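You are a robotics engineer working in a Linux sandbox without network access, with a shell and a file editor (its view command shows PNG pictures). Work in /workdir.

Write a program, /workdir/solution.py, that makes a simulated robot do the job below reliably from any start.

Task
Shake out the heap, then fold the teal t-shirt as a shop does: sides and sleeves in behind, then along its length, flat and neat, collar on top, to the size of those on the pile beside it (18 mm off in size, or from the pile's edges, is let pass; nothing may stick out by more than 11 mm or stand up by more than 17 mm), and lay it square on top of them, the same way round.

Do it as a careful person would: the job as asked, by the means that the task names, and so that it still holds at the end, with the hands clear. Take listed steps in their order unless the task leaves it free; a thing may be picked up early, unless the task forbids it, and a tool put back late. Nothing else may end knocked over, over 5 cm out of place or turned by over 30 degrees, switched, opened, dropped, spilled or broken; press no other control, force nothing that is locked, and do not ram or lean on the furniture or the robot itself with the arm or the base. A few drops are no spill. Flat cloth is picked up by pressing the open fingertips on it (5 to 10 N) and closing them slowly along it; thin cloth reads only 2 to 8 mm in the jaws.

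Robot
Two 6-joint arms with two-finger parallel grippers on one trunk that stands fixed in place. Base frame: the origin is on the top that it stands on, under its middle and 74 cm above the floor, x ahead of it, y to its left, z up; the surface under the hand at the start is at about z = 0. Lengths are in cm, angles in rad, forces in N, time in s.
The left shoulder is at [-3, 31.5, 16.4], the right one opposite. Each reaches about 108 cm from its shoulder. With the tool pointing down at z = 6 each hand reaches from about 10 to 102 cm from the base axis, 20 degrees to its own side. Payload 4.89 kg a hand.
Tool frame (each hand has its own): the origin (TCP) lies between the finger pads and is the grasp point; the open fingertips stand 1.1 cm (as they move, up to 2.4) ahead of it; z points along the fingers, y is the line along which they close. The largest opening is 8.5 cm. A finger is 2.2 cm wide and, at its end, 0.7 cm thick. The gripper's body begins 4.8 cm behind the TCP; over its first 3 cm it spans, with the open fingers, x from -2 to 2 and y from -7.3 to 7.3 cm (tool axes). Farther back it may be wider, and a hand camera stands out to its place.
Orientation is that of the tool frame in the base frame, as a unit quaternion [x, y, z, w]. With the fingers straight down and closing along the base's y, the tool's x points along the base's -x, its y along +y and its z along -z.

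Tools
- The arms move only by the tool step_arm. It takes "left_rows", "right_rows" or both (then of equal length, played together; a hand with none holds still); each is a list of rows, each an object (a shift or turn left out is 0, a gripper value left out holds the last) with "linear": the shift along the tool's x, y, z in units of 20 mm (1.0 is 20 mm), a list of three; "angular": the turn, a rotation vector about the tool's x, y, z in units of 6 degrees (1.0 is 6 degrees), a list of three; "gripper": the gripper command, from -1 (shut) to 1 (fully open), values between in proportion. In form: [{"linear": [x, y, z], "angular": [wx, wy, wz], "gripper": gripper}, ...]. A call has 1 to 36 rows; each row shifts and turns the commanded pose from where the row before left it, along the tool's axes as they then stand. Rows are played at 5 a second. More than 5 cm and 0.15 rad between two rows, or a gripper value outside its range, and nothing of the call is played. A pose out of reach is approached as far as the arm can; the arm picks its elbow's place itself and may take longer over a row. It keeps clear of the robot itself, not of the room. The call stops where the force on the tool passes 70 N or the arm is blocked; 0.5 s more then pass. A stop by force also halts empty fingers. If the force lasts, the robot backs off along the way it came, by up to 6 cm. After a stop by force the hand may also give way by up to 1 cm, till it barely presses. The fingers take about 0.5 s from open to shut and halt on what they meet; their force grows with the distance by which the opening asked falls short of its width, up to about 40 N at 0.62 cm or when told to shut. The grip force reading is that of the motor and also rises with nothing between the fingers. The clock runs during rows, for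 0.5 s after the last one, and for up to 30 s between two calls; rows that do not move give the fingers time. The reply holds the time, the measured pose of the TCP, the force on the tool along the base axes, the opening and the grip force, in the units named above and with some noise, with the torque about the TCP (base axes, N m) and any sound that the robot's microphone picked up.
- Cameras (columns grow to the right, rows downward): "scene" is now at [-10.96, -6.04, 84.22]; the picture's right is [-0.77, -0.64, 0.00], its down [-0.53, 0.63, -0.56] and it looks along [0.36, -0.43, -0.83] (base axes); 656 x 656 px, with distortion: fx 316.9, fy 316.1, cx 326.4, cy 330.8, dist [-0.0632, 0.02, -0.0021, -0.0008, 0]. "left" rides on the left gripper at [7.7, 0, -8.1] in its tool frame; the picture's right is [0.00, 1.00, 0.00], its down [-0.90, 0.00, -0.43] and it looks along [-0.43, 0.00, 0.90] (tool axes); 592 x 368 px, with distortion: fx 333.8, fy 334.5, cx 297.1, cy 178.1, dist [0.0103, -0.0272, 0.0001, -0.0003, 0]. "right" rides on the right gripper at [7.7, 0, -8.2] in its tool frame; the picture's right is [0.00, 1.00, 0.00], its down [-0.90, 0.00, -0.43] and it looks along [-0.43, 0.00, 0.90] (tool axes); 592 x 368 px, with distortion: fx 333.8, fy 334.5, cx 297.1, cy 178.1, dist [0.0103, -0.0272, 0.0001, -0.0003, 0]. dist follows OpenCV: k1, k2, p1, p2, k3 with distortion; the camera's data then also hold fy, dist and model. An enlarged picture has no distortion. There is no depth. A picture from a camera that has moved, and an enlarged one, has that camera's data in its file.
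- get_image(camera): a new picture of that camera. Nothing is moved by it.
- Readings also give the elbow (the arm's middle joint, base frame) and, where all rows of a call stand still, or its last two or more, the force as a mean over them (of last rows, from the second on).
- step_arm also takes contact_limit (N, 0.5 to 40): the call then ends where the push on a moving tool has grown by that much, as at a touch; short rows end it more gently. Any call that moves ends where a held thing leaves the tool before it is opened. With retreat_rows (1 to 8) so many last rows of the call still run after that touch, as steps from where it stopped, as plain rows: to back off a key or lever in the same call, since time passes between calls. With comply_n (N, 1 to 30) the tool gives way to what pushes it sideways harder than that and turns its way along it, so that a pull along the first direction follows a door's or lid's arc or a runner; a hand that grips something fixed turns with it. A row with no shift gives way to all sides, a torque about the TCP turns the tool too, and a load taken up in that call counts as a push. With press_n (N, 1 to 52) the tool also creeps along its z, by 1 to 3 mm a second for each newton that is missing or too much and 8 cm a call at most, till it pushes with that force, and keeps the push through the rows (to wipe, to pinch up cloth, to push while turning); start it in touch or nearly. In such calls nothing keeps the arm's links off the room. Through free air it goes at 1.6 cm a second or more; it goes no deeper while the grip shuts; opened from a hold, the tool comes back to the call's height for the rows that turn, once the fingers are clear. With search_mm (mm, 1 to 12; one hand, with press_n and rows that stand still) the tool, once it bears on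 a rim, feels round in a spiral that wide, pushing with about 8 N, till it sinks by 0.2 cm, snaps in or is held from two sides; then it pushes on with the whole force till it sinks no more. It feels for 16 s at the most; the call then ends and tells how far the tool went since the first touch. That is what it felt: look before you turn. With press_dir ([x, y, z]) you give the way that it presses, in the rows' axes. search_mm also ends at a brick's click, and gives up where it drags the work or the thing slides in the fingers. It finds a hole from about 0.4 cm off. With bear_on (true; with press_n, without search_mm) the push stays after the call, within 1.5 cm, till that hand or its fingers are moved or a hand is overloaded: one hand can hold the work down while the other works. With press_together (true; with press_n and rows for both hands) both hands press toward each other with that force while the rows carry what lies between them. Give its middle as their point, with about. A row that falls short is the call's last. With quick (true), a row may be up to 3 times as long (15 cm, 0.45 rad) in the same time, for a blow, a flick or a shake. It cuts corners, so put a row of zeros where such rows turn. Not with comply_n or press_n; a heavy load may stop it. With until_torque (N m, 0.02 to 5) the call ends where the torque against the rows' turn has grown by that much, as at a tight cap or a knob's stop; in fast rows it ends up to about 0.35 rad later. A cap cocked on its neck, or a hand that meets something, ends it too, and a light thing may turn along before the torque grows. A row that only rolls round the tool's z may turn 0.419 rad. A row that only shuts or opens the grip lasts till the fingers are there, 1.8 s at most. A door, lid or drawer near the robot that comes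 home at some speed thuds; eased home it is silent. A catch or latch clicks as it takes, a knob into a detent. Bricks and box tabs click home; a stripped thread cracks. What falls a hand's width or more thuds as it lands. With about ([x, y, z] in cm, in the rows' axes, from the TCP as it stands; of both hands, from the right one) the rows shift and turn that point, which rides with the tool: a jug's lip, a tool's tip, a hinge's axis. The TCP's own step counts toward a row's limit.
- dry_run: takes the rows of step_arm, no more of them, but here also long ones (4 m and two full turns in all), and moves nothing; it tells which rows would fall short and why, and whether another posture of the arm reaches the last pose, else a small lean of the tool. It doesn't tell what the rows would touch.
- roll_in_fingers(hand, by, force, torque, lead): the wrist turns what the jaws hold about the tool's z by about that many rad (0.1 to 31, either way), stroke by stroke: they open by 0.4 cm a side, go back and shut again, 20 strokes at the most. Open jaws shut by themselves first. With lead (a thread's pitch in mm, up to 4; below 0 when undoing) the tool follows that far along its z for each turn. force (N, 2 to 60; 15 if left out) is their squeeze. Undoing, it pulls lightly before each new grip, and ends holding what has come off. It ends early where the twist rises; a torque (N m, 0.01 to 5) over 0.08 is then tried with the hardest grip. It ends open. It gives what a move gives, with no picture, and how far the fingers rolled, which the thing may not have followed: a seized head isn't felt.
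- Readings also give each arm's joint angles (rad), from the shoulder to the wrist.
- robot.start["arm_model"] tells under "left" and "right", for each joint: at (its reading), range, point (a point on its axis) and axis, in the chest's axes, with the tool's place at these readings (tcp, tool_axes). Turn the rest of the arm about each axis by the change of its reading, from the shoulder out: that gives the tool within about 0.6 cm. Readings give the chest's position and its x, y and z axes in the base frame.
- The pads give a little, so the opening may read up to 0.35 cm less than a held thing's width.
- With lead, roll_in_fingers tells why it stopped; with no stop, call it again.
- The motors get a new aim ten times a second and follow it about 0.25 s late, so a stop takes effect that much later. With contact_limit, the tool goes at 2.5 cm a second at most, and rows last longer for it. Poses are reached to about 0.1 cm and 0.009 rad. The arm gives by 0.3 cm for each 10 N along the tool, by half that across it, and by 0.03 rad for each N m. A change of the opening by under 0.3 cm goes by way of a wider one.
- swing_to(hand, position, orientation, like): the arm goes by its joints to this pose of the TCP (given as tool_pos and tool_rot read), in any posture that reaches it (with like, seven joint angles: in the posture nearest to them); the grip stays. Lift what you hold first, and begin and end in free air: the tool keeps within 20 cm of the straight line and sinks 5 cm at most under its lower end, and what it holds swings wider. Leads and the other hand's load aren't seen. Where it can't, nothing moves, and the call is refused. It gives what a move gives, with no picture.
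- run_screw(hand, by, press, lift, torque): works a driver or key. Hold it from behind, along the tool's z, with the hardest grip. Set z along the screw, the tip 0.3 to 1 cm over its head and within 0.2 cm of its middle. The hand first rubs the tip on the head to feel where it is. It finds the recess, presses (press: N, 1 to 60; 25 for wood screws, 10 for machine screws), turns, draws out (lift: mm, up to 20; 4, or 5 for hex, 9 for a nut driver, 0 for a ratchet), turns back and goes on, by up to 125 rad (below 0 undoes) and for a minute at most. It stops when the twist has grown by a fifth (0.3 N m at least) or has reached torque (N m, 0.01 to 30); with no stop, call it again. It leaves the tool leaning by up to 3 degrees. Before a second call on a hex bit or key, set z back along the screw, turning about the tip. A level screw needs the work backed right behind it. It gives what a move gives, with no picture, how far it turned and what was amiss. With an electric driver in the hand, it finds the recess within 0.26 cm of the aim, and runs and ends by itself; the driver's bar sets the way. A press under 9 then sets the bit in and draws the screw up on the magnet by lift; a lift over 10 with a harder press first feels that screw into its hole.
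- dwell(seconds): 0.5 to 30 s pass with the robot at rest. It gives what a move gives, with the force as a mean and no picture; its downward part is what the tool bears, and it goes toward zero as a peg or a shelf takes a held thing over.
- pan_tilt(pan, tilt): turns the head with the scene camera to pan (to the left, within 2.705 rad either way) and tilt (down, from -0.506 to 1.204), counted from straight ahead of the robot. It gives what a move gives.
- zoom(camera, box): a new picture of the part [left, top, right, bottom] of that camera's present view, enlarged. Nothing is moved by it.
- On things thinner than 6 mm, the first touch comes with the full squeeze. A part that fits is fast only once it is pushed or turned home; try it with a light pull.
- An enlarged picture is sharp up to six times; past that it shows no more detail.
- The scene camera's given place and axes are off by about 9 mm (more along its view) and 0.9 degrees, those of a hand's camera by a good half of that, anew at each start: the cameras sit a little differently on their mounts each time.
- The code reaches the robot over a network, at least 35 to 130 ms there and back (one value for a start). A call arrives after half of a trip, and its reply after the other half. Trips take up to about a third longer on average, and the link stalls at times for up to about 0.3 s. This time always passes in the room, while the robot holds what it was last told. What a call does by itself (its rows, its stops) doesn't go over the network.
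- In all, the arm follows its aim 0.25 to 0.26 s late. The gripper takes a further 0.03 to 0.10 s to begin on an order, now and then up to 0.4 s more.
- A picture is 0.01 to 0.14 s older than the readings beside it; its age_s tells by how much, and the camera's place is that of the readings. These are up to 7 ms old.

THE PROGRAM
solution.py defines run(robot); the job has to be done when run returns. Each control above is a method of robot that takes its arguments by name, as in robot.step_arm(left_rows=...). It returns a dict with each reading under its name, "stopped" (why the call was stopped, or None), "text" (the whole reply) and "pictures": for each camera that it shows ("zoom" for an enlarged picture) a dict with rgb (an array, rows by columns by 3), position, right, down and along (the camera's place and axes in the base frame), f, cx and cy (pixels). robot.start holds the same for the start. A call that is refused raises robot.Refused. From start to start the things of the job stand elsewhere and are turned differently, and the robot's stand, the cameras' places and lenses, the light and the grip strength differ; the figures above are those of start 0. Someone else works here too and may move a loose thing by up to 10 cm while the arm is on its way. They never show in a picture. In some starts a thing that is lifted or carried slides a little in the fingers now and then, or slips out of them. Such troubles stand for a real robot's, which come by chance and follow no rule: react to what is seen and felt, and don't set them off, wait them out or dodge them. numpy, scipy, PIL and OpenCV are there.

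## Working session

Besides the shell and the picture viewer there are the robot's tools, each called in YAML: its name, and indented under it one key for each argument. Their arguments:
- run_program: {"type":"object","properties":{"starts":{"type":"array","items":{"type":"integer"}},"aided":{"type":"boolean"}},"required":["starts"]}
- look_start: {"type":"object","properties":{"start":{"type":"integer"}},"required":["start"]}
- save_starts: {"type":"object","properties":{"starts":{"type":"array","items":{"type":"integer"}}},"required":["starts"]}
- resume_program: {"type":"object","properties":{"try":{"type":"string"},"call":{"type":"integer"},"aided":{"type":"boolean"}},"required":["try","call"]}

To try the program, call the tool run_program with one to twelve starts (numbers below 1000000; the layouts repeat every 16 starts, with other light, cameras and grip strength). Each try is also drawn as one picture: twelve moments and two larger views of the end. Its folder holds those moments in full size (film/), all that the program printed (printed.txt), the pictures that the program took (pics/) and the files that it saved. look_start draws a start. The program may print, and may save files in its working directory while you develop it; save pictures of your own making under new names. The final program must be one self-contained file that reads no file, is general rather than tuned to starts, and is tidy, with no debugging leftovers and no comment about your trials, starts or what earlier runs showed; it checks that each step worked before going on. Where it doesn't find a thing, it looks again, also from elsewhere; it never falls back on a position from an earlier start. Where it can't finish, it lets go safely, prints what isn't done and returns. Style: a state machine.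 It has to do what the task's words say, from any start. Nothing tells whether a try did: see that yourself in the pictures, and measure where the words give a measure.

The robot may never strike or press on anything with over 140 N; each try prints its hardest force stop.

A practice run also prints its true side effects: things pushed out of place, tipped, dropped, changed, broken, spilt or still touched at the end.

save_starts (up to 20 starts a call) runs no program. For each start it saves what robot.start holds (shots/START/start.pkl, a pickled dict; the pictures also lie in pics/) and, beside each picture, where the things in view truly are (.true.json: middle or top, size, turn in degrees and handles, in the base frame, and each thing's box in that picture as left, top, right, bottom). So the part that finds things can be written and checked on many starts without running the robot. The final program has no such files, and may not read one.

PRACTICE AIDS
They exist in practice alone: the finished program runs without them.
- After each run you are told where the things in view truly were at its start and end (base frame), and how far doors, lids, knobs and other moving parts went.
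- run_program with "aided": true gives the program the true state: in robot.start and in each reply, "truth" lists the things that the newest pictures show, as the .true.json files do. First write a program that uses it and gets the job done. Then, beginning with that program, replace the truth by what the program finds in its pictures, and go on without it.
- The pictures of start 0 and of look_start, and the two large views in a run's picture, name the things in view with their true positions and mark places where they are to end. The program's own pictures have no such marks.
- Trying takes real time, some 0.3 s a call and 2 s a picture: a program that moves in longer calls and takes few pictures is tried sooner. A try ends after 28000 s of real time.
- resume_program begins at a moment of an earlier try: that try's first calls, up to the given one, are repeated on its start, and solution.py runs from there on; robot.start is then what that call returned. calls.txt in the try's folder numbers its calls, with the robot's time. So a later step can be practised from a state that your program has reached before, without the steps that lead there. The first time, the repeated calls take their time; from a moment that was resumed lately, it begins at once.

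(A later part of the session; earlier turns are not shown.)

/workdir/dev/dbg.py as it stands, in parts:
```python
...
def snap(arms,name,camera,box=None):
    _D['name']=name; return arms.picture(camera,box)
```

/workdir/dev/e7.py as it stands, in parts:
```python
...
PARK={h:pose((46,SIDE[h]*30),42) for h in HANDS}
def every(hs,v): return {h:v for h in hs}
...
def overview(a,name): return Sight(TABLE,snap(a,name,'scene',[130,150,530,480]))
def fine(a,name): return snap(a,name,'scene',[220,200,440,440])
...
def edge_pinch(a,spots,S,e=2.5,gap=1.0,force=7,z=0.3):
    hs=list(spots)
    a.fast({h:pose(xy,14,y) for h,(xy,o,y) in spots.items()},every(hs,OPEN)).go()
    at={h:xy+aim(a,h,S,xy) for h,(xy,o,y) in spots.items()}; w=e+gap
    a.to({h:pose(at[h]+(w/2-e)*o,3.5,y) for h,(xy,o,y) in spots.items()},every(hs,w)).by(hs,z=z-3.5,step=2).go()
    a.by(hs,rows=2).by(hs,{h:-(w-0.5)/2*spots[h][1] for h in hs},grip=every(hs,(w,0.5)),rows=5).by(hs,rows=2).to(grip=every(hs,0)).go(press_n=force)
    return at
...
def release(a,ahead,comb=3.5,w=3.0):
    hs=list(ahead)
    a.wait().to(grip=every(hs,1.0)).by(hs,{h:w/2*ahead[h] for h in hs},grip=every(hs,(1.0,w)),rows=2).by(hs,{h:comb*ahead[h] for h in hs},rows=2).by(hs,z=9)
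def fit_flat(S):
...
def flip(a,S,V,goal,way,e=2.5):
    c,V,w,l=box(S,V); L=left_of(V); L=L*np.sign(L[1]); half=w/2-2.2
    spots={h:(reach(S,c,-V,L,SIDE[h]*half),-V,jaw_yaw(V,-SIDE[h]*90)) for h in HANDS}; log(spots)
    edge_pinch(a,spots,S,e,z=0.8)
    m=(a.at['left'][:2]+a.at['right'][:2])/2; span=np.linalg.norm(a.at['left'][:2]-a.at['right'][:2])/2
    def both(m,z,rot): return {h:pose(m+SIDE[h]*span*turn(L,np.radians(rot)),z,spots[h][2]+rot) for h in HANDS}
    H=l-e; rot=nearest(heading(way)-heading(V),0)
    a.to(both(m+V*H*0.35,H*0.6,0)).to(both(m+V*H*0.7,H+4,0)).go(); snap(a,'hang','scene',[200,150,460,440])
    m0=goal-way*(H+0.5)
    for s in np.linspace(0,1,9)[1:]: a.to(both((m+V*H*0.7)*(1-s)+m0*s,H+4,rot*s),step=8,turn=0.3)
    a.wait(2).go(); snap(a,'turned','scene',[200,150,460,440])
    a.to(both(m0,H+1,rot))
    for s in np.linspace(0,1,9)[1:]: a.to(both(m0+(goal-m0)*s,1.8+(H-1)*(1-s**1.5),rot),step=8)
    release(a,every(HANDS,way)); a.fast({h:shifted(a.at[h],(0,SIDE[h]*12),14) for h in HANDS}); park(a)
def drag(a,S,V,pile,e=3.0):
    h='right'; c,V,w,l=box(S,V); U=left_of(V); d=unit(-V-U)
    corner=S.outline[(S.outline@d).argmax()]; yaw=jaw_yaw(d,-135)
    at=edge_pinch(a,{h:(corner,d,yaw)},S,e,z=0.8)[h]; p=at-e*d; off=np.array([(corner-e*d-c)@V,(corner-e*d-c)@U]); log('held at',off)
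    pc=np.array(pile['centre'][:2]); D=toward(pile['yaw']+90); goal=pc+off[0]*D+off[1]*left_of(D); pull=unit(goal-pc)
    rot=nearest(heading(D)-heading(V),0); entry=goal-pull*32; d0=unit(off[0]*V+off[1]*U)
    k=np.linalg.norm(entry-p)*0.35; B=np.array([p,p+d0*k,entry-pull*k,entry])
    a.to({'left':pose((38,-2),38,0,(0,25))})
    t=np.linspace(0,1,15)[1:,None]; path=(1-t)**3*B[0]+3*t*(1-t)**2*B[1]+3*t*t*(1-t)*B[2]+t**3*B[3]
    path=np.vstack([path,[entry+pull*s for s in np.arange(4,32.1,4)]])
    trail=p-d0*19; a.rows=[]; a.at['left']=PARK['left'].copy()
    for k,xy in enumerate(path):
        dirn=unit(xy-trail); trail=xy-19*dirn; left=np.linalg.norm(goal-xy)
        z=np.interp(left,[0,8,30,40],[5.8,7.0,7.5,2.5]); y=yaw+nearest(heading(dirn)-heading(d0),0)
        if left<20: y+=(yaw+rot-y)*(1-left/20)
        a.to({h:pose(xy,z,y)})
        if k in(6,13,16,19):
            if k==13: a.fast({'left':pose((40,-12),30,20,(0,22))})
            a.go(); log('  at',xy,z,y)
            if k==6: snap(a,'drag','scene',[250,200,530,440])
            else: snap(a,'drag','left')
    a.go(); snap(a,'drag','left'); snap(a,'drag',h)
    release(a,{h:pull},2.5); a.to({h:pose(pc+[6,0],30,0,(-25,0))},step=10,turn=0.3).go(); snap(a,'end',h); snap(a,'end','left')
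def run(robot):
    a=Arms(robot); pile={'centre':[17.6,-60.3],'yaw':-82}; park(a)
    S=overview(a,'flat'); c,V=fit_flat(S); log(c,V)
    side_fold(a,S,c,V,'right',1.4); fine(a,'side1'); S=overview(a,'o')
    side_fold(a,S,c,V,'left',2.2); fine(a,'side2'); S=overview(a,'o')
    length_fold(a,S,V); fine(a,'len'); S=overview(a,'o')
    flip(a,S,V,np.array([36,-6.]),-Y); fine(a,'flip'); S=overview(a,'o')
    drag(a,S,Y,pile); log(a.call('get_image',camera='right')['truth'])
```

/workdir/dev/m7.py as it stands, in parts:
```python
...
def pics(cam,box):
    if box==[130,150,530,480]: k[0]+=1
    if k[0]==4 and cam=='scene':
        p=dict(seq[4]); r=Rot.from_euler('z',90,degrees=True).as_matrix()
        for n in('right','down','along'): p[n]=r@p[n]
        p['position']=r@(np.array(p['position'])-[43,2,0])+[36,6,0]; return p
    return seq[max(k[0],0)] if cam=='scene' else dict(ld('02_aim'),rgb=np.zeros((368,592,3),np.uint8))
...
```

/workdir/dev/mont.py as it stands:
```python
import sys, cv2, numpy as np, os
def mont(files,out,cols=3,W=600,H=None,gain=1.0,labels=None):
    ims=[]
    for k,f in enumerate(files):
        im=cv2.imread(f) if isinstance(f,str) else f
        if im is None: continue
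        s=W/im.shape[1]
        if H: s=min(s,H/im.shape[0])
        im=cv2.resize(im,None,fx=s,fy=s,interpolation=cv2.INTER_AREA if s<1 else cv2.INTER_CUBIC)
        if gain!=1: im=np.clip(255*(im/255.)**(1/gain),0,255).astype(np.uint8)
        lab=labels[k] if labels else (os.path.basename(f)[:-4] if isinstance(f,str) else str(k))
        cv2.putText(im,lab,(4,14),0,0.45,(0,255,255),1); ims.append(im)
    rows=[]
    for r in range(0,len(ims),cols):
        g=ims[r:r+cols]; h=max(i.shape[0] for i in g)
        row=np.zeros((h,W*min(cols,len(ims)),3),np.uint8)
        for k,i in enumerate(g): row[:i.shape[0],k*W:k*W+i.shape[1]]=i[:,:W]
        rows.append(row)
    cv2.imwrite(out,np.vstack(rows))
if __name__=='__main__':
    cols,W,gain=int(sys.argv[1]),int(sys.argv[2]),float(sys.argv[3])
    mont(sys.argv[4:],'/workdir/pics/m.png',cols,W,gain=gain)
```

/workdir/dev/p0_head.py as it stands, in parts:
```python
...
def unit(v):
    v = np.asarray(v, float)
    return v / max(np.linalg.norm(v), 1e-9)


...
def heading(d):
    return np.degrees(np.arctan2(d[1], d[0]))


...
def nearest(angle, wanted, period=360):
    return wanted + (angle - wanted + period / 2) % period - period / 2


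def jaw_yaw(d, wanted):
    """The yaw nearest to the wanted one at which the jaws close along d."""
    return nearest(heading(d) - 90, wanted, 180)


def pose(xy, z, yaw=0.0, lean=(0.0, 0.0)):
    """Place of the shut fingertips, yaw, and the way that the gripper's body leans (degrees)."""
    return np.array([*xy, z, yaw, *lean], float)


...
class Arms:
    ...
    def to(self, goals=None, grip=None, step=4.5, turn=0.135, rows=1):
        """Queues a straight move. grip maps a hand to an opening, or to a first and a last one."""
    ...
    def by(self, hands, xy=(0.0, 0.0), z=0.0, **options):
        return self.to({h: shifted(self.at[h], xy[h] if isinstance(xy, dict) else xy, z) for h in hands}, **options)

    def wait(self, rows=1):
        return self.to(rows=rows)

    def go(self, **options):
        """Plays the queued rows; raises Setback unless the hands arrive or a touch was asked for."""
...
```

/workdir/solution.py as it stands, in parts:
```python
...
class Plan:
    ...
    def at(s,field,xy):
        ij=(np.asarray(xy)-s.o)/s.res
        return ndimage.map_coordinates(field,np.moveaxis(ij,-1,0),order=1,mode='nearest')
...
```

View /workdir/pics/m.png

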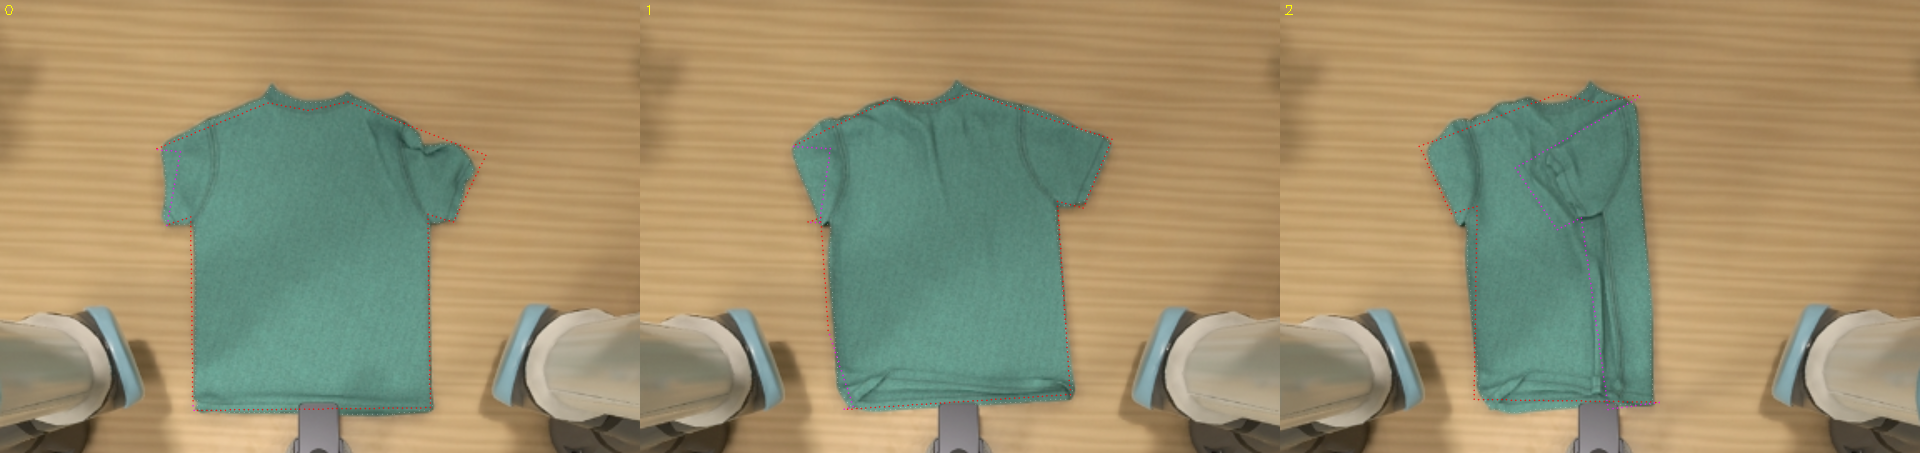

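```bash
cd /workdir; python3 - <<'E'
s=open('dev/e7.py').read()
s=s.replace("yaw=jaw_yaw(d,-135)","yaw=jaw_yaw(d,45)")
s=s.replace("a.to({h:pose(xy,z,y)})","r=xy-[6,-42]; a.to({h:pose(xy,z,y,unit(r)*np.interp(np.linalg.norm(r),[20,30],[20,0]))},turn=0.3)")
s=s.replace("    a.to({'left':pose((38,-2),38,0,(0,25))})\n","").replace("; a.rows=[]; a.at['left']=PARK['left'].copy()","")
s=s.replace("pose((40,-12),30,20,(0,22))","pose((46,-20),26,70,(0,12))")
open('dev/e7.py','w').write(s)
E
cat dev/p0_head.py dev/dbg.py dev/vis_old.py dev/e7.py > solution.py; python3 dev/m7.py | cut -c1-200 | tail -12
```

```text
#43 drag<run t 196.5 r13 | 44.1 -21.5 2.5 F -0.2 0.9 0.1 o0.4 g25
  at [ 44.14 -21.49] 2.5 6.602042607575726
#45 drag<run t 199.6 r13 | 46.0 -20.0 26.0 F -0.1 0.2 1.1 o3.0 g25 | 28.2 -43.7 6.5 F -0.2 0.9 0.1 o0.4 g25
  at [ 28.21 -43.67] 6.5 -27.08506746970903
#47 drag<run t 200.9 r13 | 21.8 -53.8 7.3 F -0.2 0.9 0.1 o0.4 g25
  at [ 21.75 -53.79] 7.2727272727272725 -31.403765510116187
#49 drag<run t 202.2 r13 | 15.3 -63.9 7.0 F -0.2 0.9 0.1 o0.4 g25
  at [ 15.3  -63.91] 7.0 -35.737586859811714
#51 drag<run t 203.3 r13 | 11.0 -70.6 5.8 F -0.2 0.9 0.1 o0.4 g25
#54 drag<run t 206.2 r14 | 23.6 -60.3 30.0 F -0.2 0.9 0.1 o3.0 g25
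[]
```

```bash
cd /workdir; sed -i 's/pose((46,-20),26,70,(0,12))/pose((44,-24),24,-120,(12,22))/' dev/e7.py; cat dev/p0_head.py dev/dbg.py dev/vis_old.py dev/e7.py > solution.py; python3 dev/m7.py | cut -c1-200 | grep -E "IK|#45|#54"
```

```text
#45 drag<run t 200.0 r12 | 44.0 -24.0 24.0 F -0.1 0.2 1.1 o3.0 g25 | 28.2 -43.7 6.5 F -0.2 0.9 0.1 o0.4 g25
#54 drag<run t 206.6 r13 | 23.6 -60.3 30.0 F -0.2 0.9 0.1 o3.0 g25
```

resume_program:
  try: "007_start13"
  call: 61
  aided: true

```text
start 13: the program crashed; ended at 202 s after 34 calls; force stops 0; side effects: planet tee is still touched; picture: runs/009_start13/film.png
truly, at the start (base frame, cm): teal t-shirt middle [37.4, -28.4, 3.5]
truly, at the end (base frame, cm): teal t-shirt middle [36.9, 15.7, 15.9]
Traceback (most recent call last):
  File "solution.py", line 397, in run
    flip(a,S,V,np.array([36,-6.]),-Y); fine(a,'flip'); S=overview(a,'o')
    ~~~~^^^^^^^^^^^^^^^^^^^^^^^^^^^^^
  File "solution.py", line 365, in flip
    a.wait(2).go(); snap(a,'turned','scene',[200,150,460,440])
    ~~~~~~~~~~~~^^
  File "solution.py", line 139, in go
    raise Setback(reply["stopped"] or "a hand did not get where it was sent")
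<run_path>.Setback: a hand did not get where it was sent
```

```bash
cd /workdir; cut -c1-220 runs/009_start13/log.txt; cd runs/009_start13; python3 ../../dev/mont.py 3 600 1.3 *flat_s.png *side1_s.png *side2_s.png *len_s.png *hang_s.png film/11*.png
```

```text
#1 park<run t 129.8 r13 | 46.0 30.0 42.1 F -0.3 0.5 0.2 o5.57 g0 | 46.0 -30.0 42.1 F -0.5 0.5 0.7 o5.53 g0
[32.71  2.67] [0.99 0.11]
{'right': (array([ 16.8 , -16.52]), array([ 0.11, -0.99]), np.float64(186.57986387902918)), 'left': (array([ 46.7 , -22.62]), array([ 0.11, -0.99]), np.float64(6.579863879029176))}
#3 edge_pinch<side_fold t 134.2 r19 | 46.7 -22.7 13.7 F -0.3 -0.3 0.4 o8.52 g0 | 16.9 -16.3 14.0 F 1.2 0.6 -0.5 o8.49 g0
  aim right [-0.4 -0.6] 0.11
  aim left [-0.2 -0.4] 0.09
#6 edge_pinch<side_fold t 136.0 r26 | 46.6 -22.2 0.1 F -0.2 -0.4 0.9 o3.5 g0 | 16.5 -16.1 0.3 F 0.3 0.0 0.1 o3.52 g0
#7 edge_pinch<side_fold t 138.8 r47 | 46.5 -20.8 0.2 F 0.0 -0.7 5.3 o0.2 g31 | 16.3 -14.6 0.2 F -2.7 -0.1 12.9 o0.25 g31
#8 park<side_fold t 145.5 r80 | 45.9 29.8 42.1 F 0.2 -0.1 0.1 o2.96 g0 | 45.8 -30.1 41.9 F 0.7 -0.7 0.4 o2.98 g0
{'left': (array([12.81, 18.12]), array([-0.11,  0.99]), np.float64(-173.42013612097082)), 'right': (array([45.94, 24.71]), array([-0.11,  0.99]), np.float64(6.579863879029176))}
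#11 edge_pinch<side_fold t 148.5 r86 | 12.6 18.1 13.9 F 0.3 0.0 -0.4 o8.47 g0 | 45.8 24.6 13.9 F 0.4 0.0 -1.4 o8.48 g0
  aim left [-0.4  0. ] 0.10
  aim right [-0.6 -0.8] 0.10
#14 edge_pinch<side_fold t 150.3 r93 | 12.6 17.4 0.2 F 0.0 1.2 4.2 o3.47 g0 | 45.5 23.1 0.3 F -0.4 -0.8 5.7 o3.55 g1
#15 edge_pinch<side_fold t 157.7 r150 | 12.7 15.9 0.3 F 1.7 0.9 6.2 o0.22 g31 | 45.7 21.7 0.4 F -0.3 2.2 7.3 o0.47 g5
#16 park<side_fold t 168.9 r208 | 45.6 29.7 42.0 F 0.3 0.0 -0.2 o3.04 g0 | 45.6 -30.1 41.8 F -0.4 -0.2 0.4 o2.96 g0
box [0.99 0.16] w 22.1 l 48.2 taper -0.001
{'left': (array([8.19, 7.6 ]), array([-0.99, -0.16]), np.float64(-80.80780535954331)), 'right': (array([  9.85, -10.1 ]), array([-0.99, -0.16]), np.float64(99.1921946404567))}
#19 edge_pinch<length_fold t 171.0 r213 | 8.0 7.5 13.6 F 0.0 -0.1 0.2 o8.47 g0 | 9.6 -10.3 13.7 F 1.0 -0.3 -1.0 o8.55 g0
  aim left [-0.2 -0.2] 0.08
  aim right [-0.2 -0.2] 0.07
#22 edge_pinch<length_fold t 172.8 r221 | 8.6 7.5 0.2 F -0.6 0.1 1.4 o3.53 g0 | 10.3 -10.3 0.5 F 0.0 -1.0 8.0 o3.59 g1
#23 edge_pinch<length_fold t 175.6 r248 | 10.2 7.7 0.2 F 0.4 -0.6 6.7 o0.2 g31 | 11.7 -10.1 0.6 F -0.8 0.6 7.4 o0.23 g22
#24 park<length_fold t 186.3 r349 | 45.8 29.7 42.0 F -0.5 0.3 -1.1 o3.0 g0 | 45.7 -30.1 41.8 F 0.1 -0.5 -0.9 o3.03 g0
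box [1.   0.03] w 22.9 l 25.6 taper 0.121
{'left': (array([31.22, 13.47]), array([-1.  , -0.03]), np.float64(-88.40785756646673)), 'right': (array([33.78, -5.01]), array([-1.  , -0.03]), np.float64(91.59214243353327))}
#27 edge_pinch<flip t 188.2 r355 | 31.1 13.3 13.8 F -0.1 0.5 -0.1 o8.52 g0 | 33.6 -5.1 13.8 F -0.8 -0.5 0.0 o8.53 g0
  aim left [-0.6 -1.2] 0.13
  aim right [-0.8  0.2] 0.18
#30 edge_pinch<flip t 190.0 r369 | 31.3 12.3 0.7 F -1.4 -0.7 3.8 o3.57 g0 | 33.8 -4.9 0.8 F -1.0 0.5 2.7 o3.57 g0
#31 edge_pinch<flip t 197.4 r479 | 32.8 12.3 0.8 F -1.6 0.2 7.2 o0.47 g6 | 35.3 -4.8 0.8 F -2.2 1.1 6.7 o0.68 g13
#32 flip<run t 199.6 r512 | 49.8 12.6 26.8 F 0.3 -0.7 -0.2 o0.46 g5 | 50.3 -4.4 27.0 F 1.6 0.1 -0.5 o0.64 g12
#34 flip<run t 202.4 r542 | 46.2 17.4 26.8 F 0.5 -0.1 -0.6 o0.39 g4 | 29.5 13.9 26.9 F -0.6 -0.8 0.1 o0.64 g12
    ! right hand out of reach, approached as far as the arm can: row 7 (row 7: the arm would meet the other arm; short by 0.4 cm and 0.017 rad)
```

View /workdir/pics/m.png

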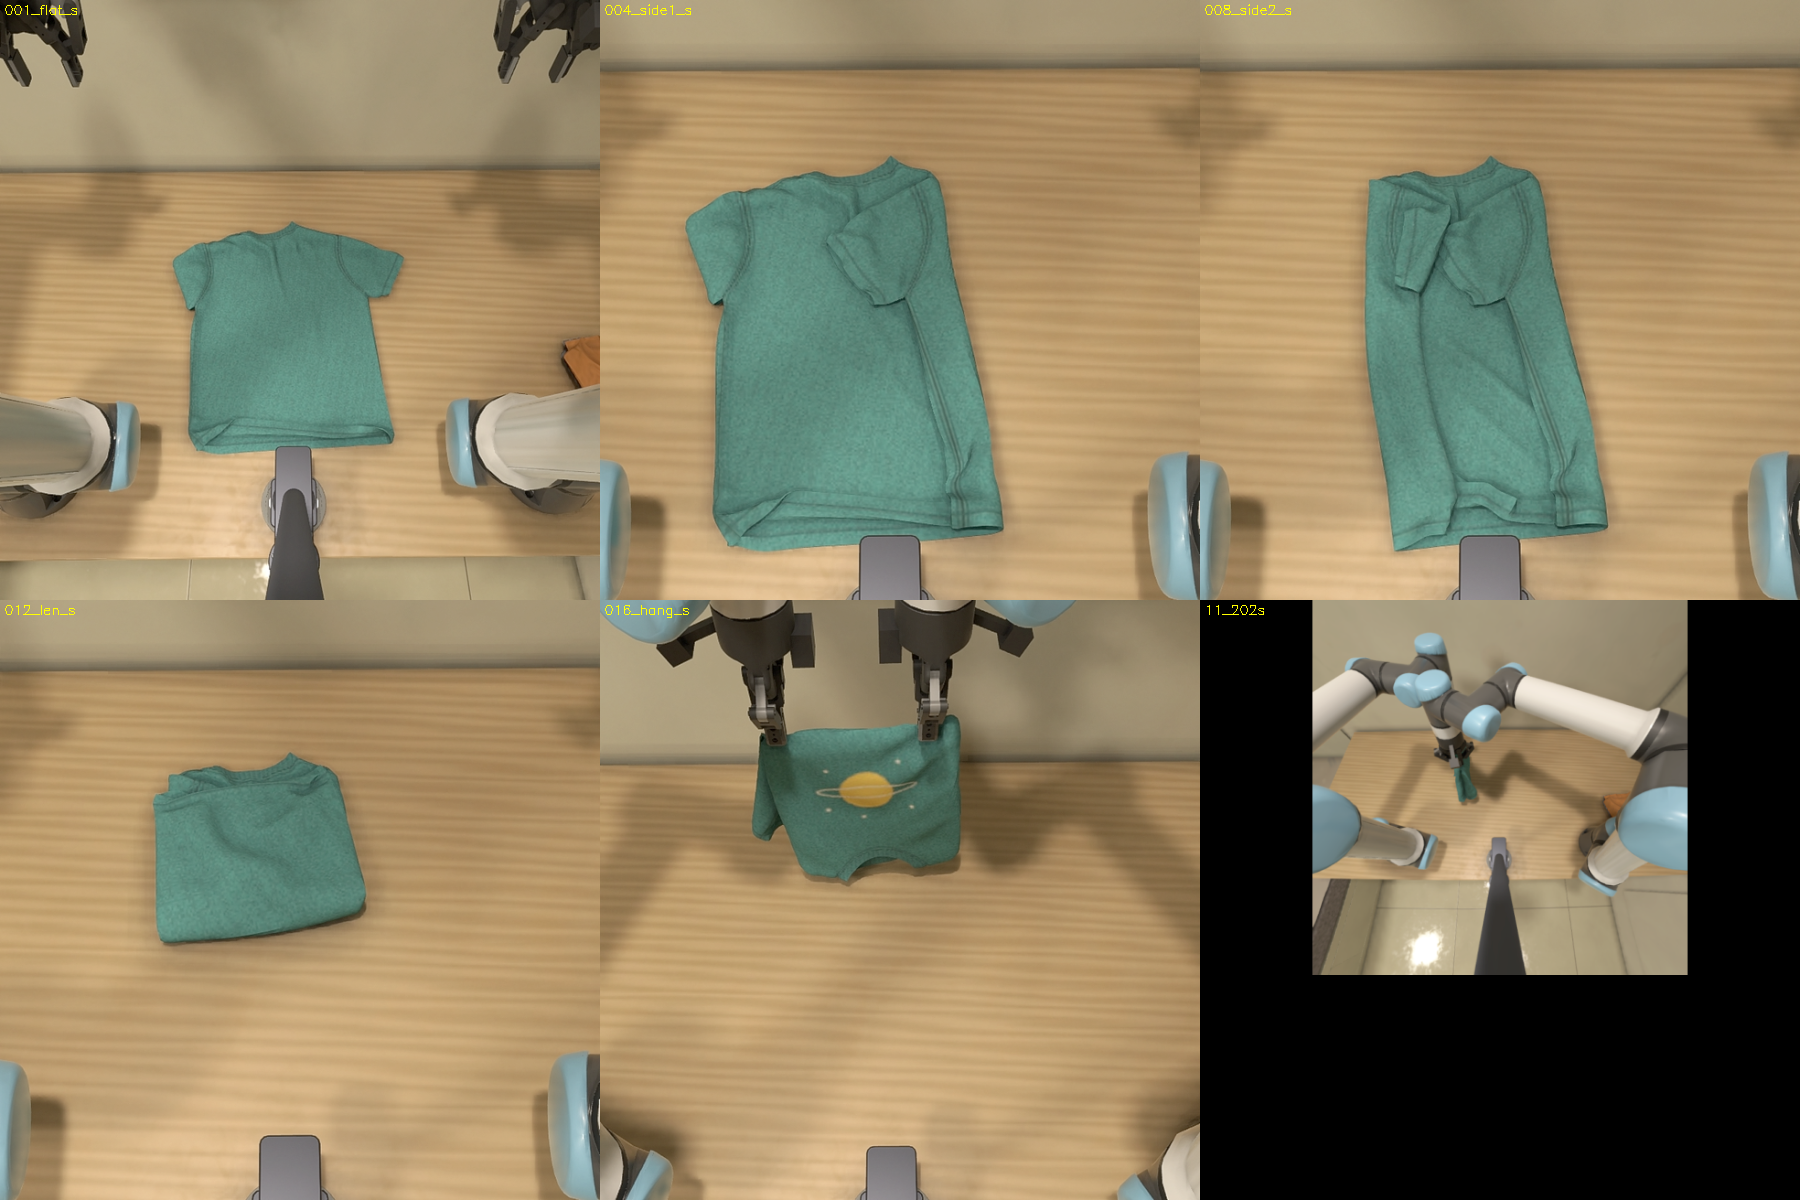

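```bash
cd /workdir; python3 - <<'E'
s=open('dev/e7.py').read()
s=s.replace(""".by(hs,rows=2).to(grip=every(hs,0)).go(press_n=force)""",""".by(hs,rows=1).by(hs,{h:-0.05*spots[h][1] for h in hs},grip=every(hs,0),rows=2).go(press_n=force)
    weak=[h for h in hs if a.reading[h+'_grip_force']<15]
    if weak: a.by(hs,z=0.2,grip={h:a.reading[h+'_opening']+0.35 for h in weak}).by(hs,z=0.2,grip=every(weak,0),rows=2).go()""")
s=s.replace("a.wait().to(grip=every(hs,1.0)).by(hs,{h:w/2*ahead[h] for h in hs},grip=every(hs,(1.0,w)),rows=2)","a.wait().by(hs,z=0.05,grip=every(hs,1.2)).by(hs,z=0.05).by(hs,{h:w/2*ahead[h] for h in hs},grip=every(hs,(1.2,w)),rows=2)")
s=s.replace("H=l-e; rot=nearest(heading(way)-heading(V),0)","H=l-e; rot=nearest(heading(-way)-heading(V),0)")
s=s.replace("""    a.wait(2).go(); snap(a,'turned','scene',[200,150,460,440])""","""    a.wait(2).go(); snap(a,'turned','scene',[280,150,540,440])""")
s=s.replace("half=w/2-2.2","half=w/2-1.8")
s=s.replace("flip(a,S,V,np.array([36,-6.]),-Y); fine(a,'flip'); S=overview(a,'o')","flip(a,S,V,np.array([36,-14.]),-X); snap(a,'flip','scene',[270,190,490,430]); S=overview(a,'o')")
s=s.replace("drag(a,S,Y,pile)","drag(a,S,X,pile)").replace("yaw=jaw_yaw(d,45)","yaw=jaw_yaw(d,-45)")
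s=s.replace("t=np.linspace(0,1,15)[1:,None]","t=np.linspace(0,1,7)[1:,None]").replace("if k in(6,13,16,19):","if k in(5,7,9,11):").replace("if k==13: a.fast","if k==5: a.fast").replace("            if k==6: snap(a,'drag','scene',[250,200,530,440])\n            else: snap(a,'drag','left')","            snap(a,'drag','left')")
s=s.replace("pose((44,-24),24,-120,(12,22))","pose((48,-22),26,-120,(12,18))")
open('dev/e7.py','w').write(s)
s=open('dev/m7.py').read()
s=s.replace("'z',90","'z',0").replace("+[36,6,0]","+[46,-14,0]")
open('dev/m7.py','w').write(s)
E
cat dev/p0_head.py dev/dbg.py dev/vis_old.py dev/e7.py > solution.py; python3 dev/m7.py | cut -c1-200 | tail -22
```

```text
#30 edge_pinch<flip t 174.9 r9 | 32.7 11.4 0.8 F -0.1 0.2 1.1 o3.5 g25 | 34.0 -7.3 0.8 F -0.2 0.9 0.1 o3.5 g25
#31 edge_pinch<flip t 177.6 r9 | 34.3 11.4 0.8 F -0.1 0.2 1.1 o0.4 g25 | 35.5 -7.4 0.8 F -0.2 0.9 0.1 o0.4 g25
#32 flip<run t 179.9 r9 | 50.9 10.9 26.5 F -0.1 0.2 1.1 o0.4 g25 | 50.3 -7.9 26.5 F -0.2 0.9 0.1 o0.4 g25
#34 flip<run t 182.6 r10 | 59.0 -4.6 26.5 F -0.1 0.2 1.1 o0.4 g25 | 59.0 -23.4 26.5 F -0.2 0.9 0.1 o0.4 g25
#36 park<flip t 188.3 r11 | 46.0 30.0 42.0 F -0.1 0.2 1.1 o3.0 g25 | 46.0 -30.0 42.0 F -0.2 0.9 0.1 o3.0 g25
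box [ 1.   -0.07] w 22.2 l 26.0 taper 0.178
#39 edge_pinch<drag t 189.6 r11 | 36.7 -25.0 14.0 F -0.2 0.9 0.1 o8.5 g25
#41 edge_pinch<drag t 191.3 r11 | 37.5 -24.4 0.8 F -0.2 0.9 0.1 o4.0 g25
#42 edge_pinch<drag t 194.0 r11 | 38.9 -23.2 0.8 F -0.2 0.9 0.1 o0.4 g25
held at [-7.98 -9.33]
#43 drag<run t 197.7 r12 | 48.0 -22.0 26.0 F -0.1 0.2 1.1 o3.0 g25 | 28.2 -43.7 6.5 F -0.2 0.9 0.1 o0.4 g25
  at [ 28.21 -43.67] 6.500000000000002 -37.12661077673906
#45 drag<run t 198.8 r12 | 23.9 -50.4 7.4 F -0.2 0.9 0.1 o0.4 g25
  at [ 23.9  -50.42] 7.363636363636363 -37.08640169659938
#47 drag<run t 199.9 r12 | 19.6 -57.2 7.2 F -0.2 0.9 0.1 o0.4 g25
  at [ 19.6  -57.16] 7.181818181818182 -37.047169776526616
#49 drag<run t 201.0 r12 | 15.3 -63.9 7.0 F -0.2 0.9 0.1 o0.4 g25
  at [ 15.3  -63.91] 7.0 -37.01609479196564
#51 drag<run t 202.1 r12 | 11.0 -70.6 5.8 F -0.2 0.9 0.1 o0.4 g25
#54 drag<run t 205.2 r13 | 23.6 -60.3 30.0 F -0.2 0.9 0.1 o3.0 g25
[]
```

resume_program:
  try: "007_start13"
  call: 61
  aided: true

```text
start 13: the program ran to its end; ended at 255 s after 60 calls; force stops 0; side effects: planet tee is still touched; picture: runs/010_start13/film.png
truly, at the start (base frame, cm): teal t-shirt middle [37.4, -28.4, 3.5]
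truly, at the end (base frame, cm): teal t-shirt middle [16.5, -57.7, 4.2]; folded orange t-shirt middle [16.1, -62.6, 3.1], turned -80.0 degrees; folded grey t-shirt middle [18.9, -60.6, 1.0], turned -85.0 degrees
```

```bash
cd /workdir; cut -c1-220 runs/010_start13/log.txt; cd runs/010_start13; python3 ../../dev/mont.py 4 490 1.3 *side2_s.png *len_s.png *turned_s.png *flip_s.png *_drag_*.png *_end_*.png
```

```text
#1 park<run t 129.8 r16 | 46.0 30.0 42.1 F -0.3 0.5 0.2 o5.57 g0 | 46.0 -30.0 42.1 F -0.5 0.5 0.7 o5.53 g0
[32.71  2.67] [0.99 0.11]
{'right': (array([ 16.8 , -16.52]), array([ 0.11, -0.99]), np.float64(186.57986387902918)), 'left': (array([ 46.7 , -22.62]), array([ 0.11, -0.99]), np.float64(6.579863879029176))}
#3 edge_pinch<side_fold t 134.8 r23 | 46.7 -22.6 13.7 F -0.3 -0.2 0.4 o8.52 g0 | 17.0 -16.3 14.0 F 1.2 0.6 -0.5 o8.49 g0
  aim right [-0.4 -0.6] 0.11
  aim left [-0.4 -0.4] 0.09
#6 edge_pinch<side_fold t 136.6 r31 | 46.4 -22.2 0.1 F -0.3 -0.3 1.4 o3.54 g0 | 16.6 -16.0 0.3 F 0.5 0.8 0.7 o3.53 g0
#7 edge_pinch<side_fold t 139.4 r53 | 46.3 -20.8 0.2 F 0.2 -1.1 7.1 o0.22 g31 | 16.4 -14.5 0.2 F 0.1 0.2 3.1 o0.25 g30
#8 park<side_fold t 151.4 r119 | 45.8 29.8 42.1 F 0.8 0.4 1.0 o3.05 g0 | 45.7 -30.1 41.9 F -0.1 0.2 0.2 o3.04 g0
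{'left': (array([12.8 , 18.17]), array([-0.11,  0.99]), np.float64(-173.42013612097082)), 'right': (array([45.94, 24.71]), array([-0.11,  0.99]), np.float64(6.579863879029176))}
#11 edge_pinch<side_fold t 155.0 r125 | 12.7 18.1 14.0 F -1.0 0.5 0.5 o8.51 g0 | 45.8 24.6 13.8 F -0.2 -0.5 -0.4 o8.52 g0
  aim left [-0.2  0.2] 0.10
  aim right [-0.6 -0.8] 0.12
#14 edge_pinch<side_fold t 156.9 r133 | 12.8 17.7 0.2 F -0.3 -1.1 1.5 o3.56 g1 | 45.5 23.0 0.3 F -0.8 -1.1 4.9 o3.48 g0
#15 edge_pinch<side_fold t 164.4 r209 | 13.0 16.1 0.3 F -0.7 1.9 6.8 o0.18 g31 | 45.6 21.5 0.4 F -0.1 1.6 6.3 o0.44 g7
#16 edge_pinch<side_fold t 165.6 r231 | 12.9 16.1 0.4 F 0.0 0.0 0.5 o0.18 g31 | 45.6 21.5 0.5 F -0.3 -0.2 2.3 o0.37 g20
#17 park<side_fold t 177.5 r312 | 45.7 29.8 42.0 F -0.6 0.4 -0.3 o3.0 g0 | 45.7 -30.0 41.7 F -0.2 0.4 0.9 o3.05 g0
box [0.99 0.13] w 22.2 l 48.4 taper -0.012
{'left': (array([8.12, 8.68]), array([-0.99, -0.13]), np.float64(-82.26065519956859)), 'right': (array([ 9.39, -9.16]), array([-0.99, -0.13]), np.float64(97.73934480043141))}
#20 edge_pinch<length_fold t 180.4 r317 | 8.1 8.7 13.7 F -0.4 -0.4 -0.2 o8.53 g0 | 9.4 -9.0 13.7 F 0.1 0.2 -0.2 o8.53 g0
  aim left [-0.2 -0.4] 0.08
  aim right [-0.2 -0.2] 0.09
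#23 edge_pinch<length_fold t 182.3 r325 | 8.6 8.4 0.2 F 0.4 -0.1 1.8 o3.52 g1 | 10.0 -9.1 0.4 F 0.5 -0.8 8.0 o3.6 g1
#24 edge_pinch<length_fold t 189.6 r383 | 10.1 8.6 0.2 F -1.3 2.7 16.5 o0.15 g31 | 11.4 -9.0 0.6 F -1.7 -0.9 7.6 o0.46 g5
#25 edge_pinch<length_fold t 191.6 r398 | 10.1 8.6 0.5 F 0.0 -0.4 0.2 o0.15 g30 | 11.4 -9.0 0.9 F -1.0 0.8 0.8 o0.26 g30
#26 park<length_fold t 202.3 r478 | 45.9 29.7 42.3 F -0.1 -1.0 -0.1 o2.99 g0 | 45.8 -30.1 42.1 F 0.1 0.9 -0.4 o3.02 g0
box [1.  0.1] w 22.8 l 24.3 taper 0.099
{'left': (array([33.41, 13.63]), array([-1. , -0.1]), np.float64(-84.27914408852001)), 'right': (array([35.05, -5.54]), array([-1. , -0.1]), np.float64(95.72085591147999))}
#29 edge_pinch<flip t 204.5 r485 | 33.4 13.6 13.9 F -1.0 0.5 0.4 o8.46 g0 | 35.1 -5.7 13.9 F 0.9 0.5 -0.2 o8.53 g0
  aim left [-0.8 -0.8] 0.12
  aim right [-0.8 -0.4] 0.11
#32 edge_pinch<flip t 206.3 r497 | 33.5 12.9 0.9 F 0.1 -0.2 3.2 o3.47 g0 | 35.1 -5.9 0.8 F -0.6 -0.4 2.7 o3.52 g0
#33 edge_pinch<flip t 213.7 r605 | 34.9 13.1 0.8 F -2.0 0.6 7.3 o0.61 g16 | 36.6 -5.8 0.9 F -1.4 0.9 6.8 o0.58 g15
#34 edge_pinch<flip t 214.9 r629 | 34.9 13.1 1.0 F -0.5 -0.3 2.1 o0.61 g16 | 36.6 -5.8 1.1 F -0.1 1.0 0.9 o0.58 g17
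#35 flip<run t 217.0 r697 | 49.9 14.5 25.6 F 0.6 -0.7 -0.6 o0.49 g31 | 51.8 -4.4 25.6 F 0.4 1.4 -0.9 o0.58 g18
#37 flip<run t 219.7 r733 | 58.2 -4.7 25.5 F 0.1 -0.6 -0.2 o0.43 g31 | 58.2 -23.6 25.7 F -0.2 0.7 -0.4 o0.58 g18
#39 park<flip t 230.2 r847 | 45.9 29.5 42.1 F -0.1 0.1 -0.2 o3.04 g0 | 45.8 -29.9 41.7 F 0.0 0.0 0.3 o3.01 g0
box [ 1. -0.] w 25.6 l 25.1 taper 0.355
#42 edge_pinch<drag t 231.7 r852 | 33.6 -23.9 13.8 F 0.4 -0.4 0.5 o8.52 g0
  aim right [-0.4 -0.4] 0.08
#44 edge_pinch<drag t 233.4 r862 | 34.0 -23.7 0.7 F 0.4 -0.6 3.3 o4.04 g0
#45 edge_pinch<drag t 240.8 r964 | 35.2 -22.5 0.8 F -1.4 -1.6 7.9 o0.59 g16
held at [-10.25  -8.11]
#46 drag<run t 245.5 r1019 | 47.8 -22.0 25.8 F 0.1 -0.6 -0.8 o3.04 g0 | 30.6 -46.5 6.3 F 0.2 -0.8 -0.6 o0.51 g31
  at [ 30.66 -46.6 ] 6.5 -17.32968845231403
#48 drag<run t 246.6 r1032 | 25.1 -52.2 7.2 F -0.4 0.8 0.3 o0.51 g30
  at [ 25.14 -52.39] 7.363636363636363 -23.52595035791734
#50 drag<run t 247.6 r1044 | 19.5 -58.1 7.0 F 0.6 0.5 -0.3 o0.51 g31
  at [ 19.62 -58.18] 7.181818181818182 -29.631057731936153
#52 drag<run t 248.8 r1059 | 14.0 -63.8 6.8 F 0.6 0.6 0.0 o0.51 g30
  at [ 14.1  -63.97] 7.0 -34.48357478448237
#54 drag<run t 249.9 r1075 | 8.5 -69.6 5.6 F 0.0 0.6 1.4 o0.51 g31
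#57 drag<run t 254.3 r1117 | 23.2 -60.2 29.9 F 0.0 -0.2 -0.2 o2.98 g0
[{'name': 'teal t-shirt', 'centre': [16.5, -57.7, 4.2], 'corners': [[23.2, -43.0, 0.5], [4.0, -49.6, 0.9], [6.8, -70.6, 5.1], [28.3, -70.0, 4.8]], 'top_z': 7.3}, {'name': 'folded orange t-shirt', 'centre': [16.1, -62.6, 
```

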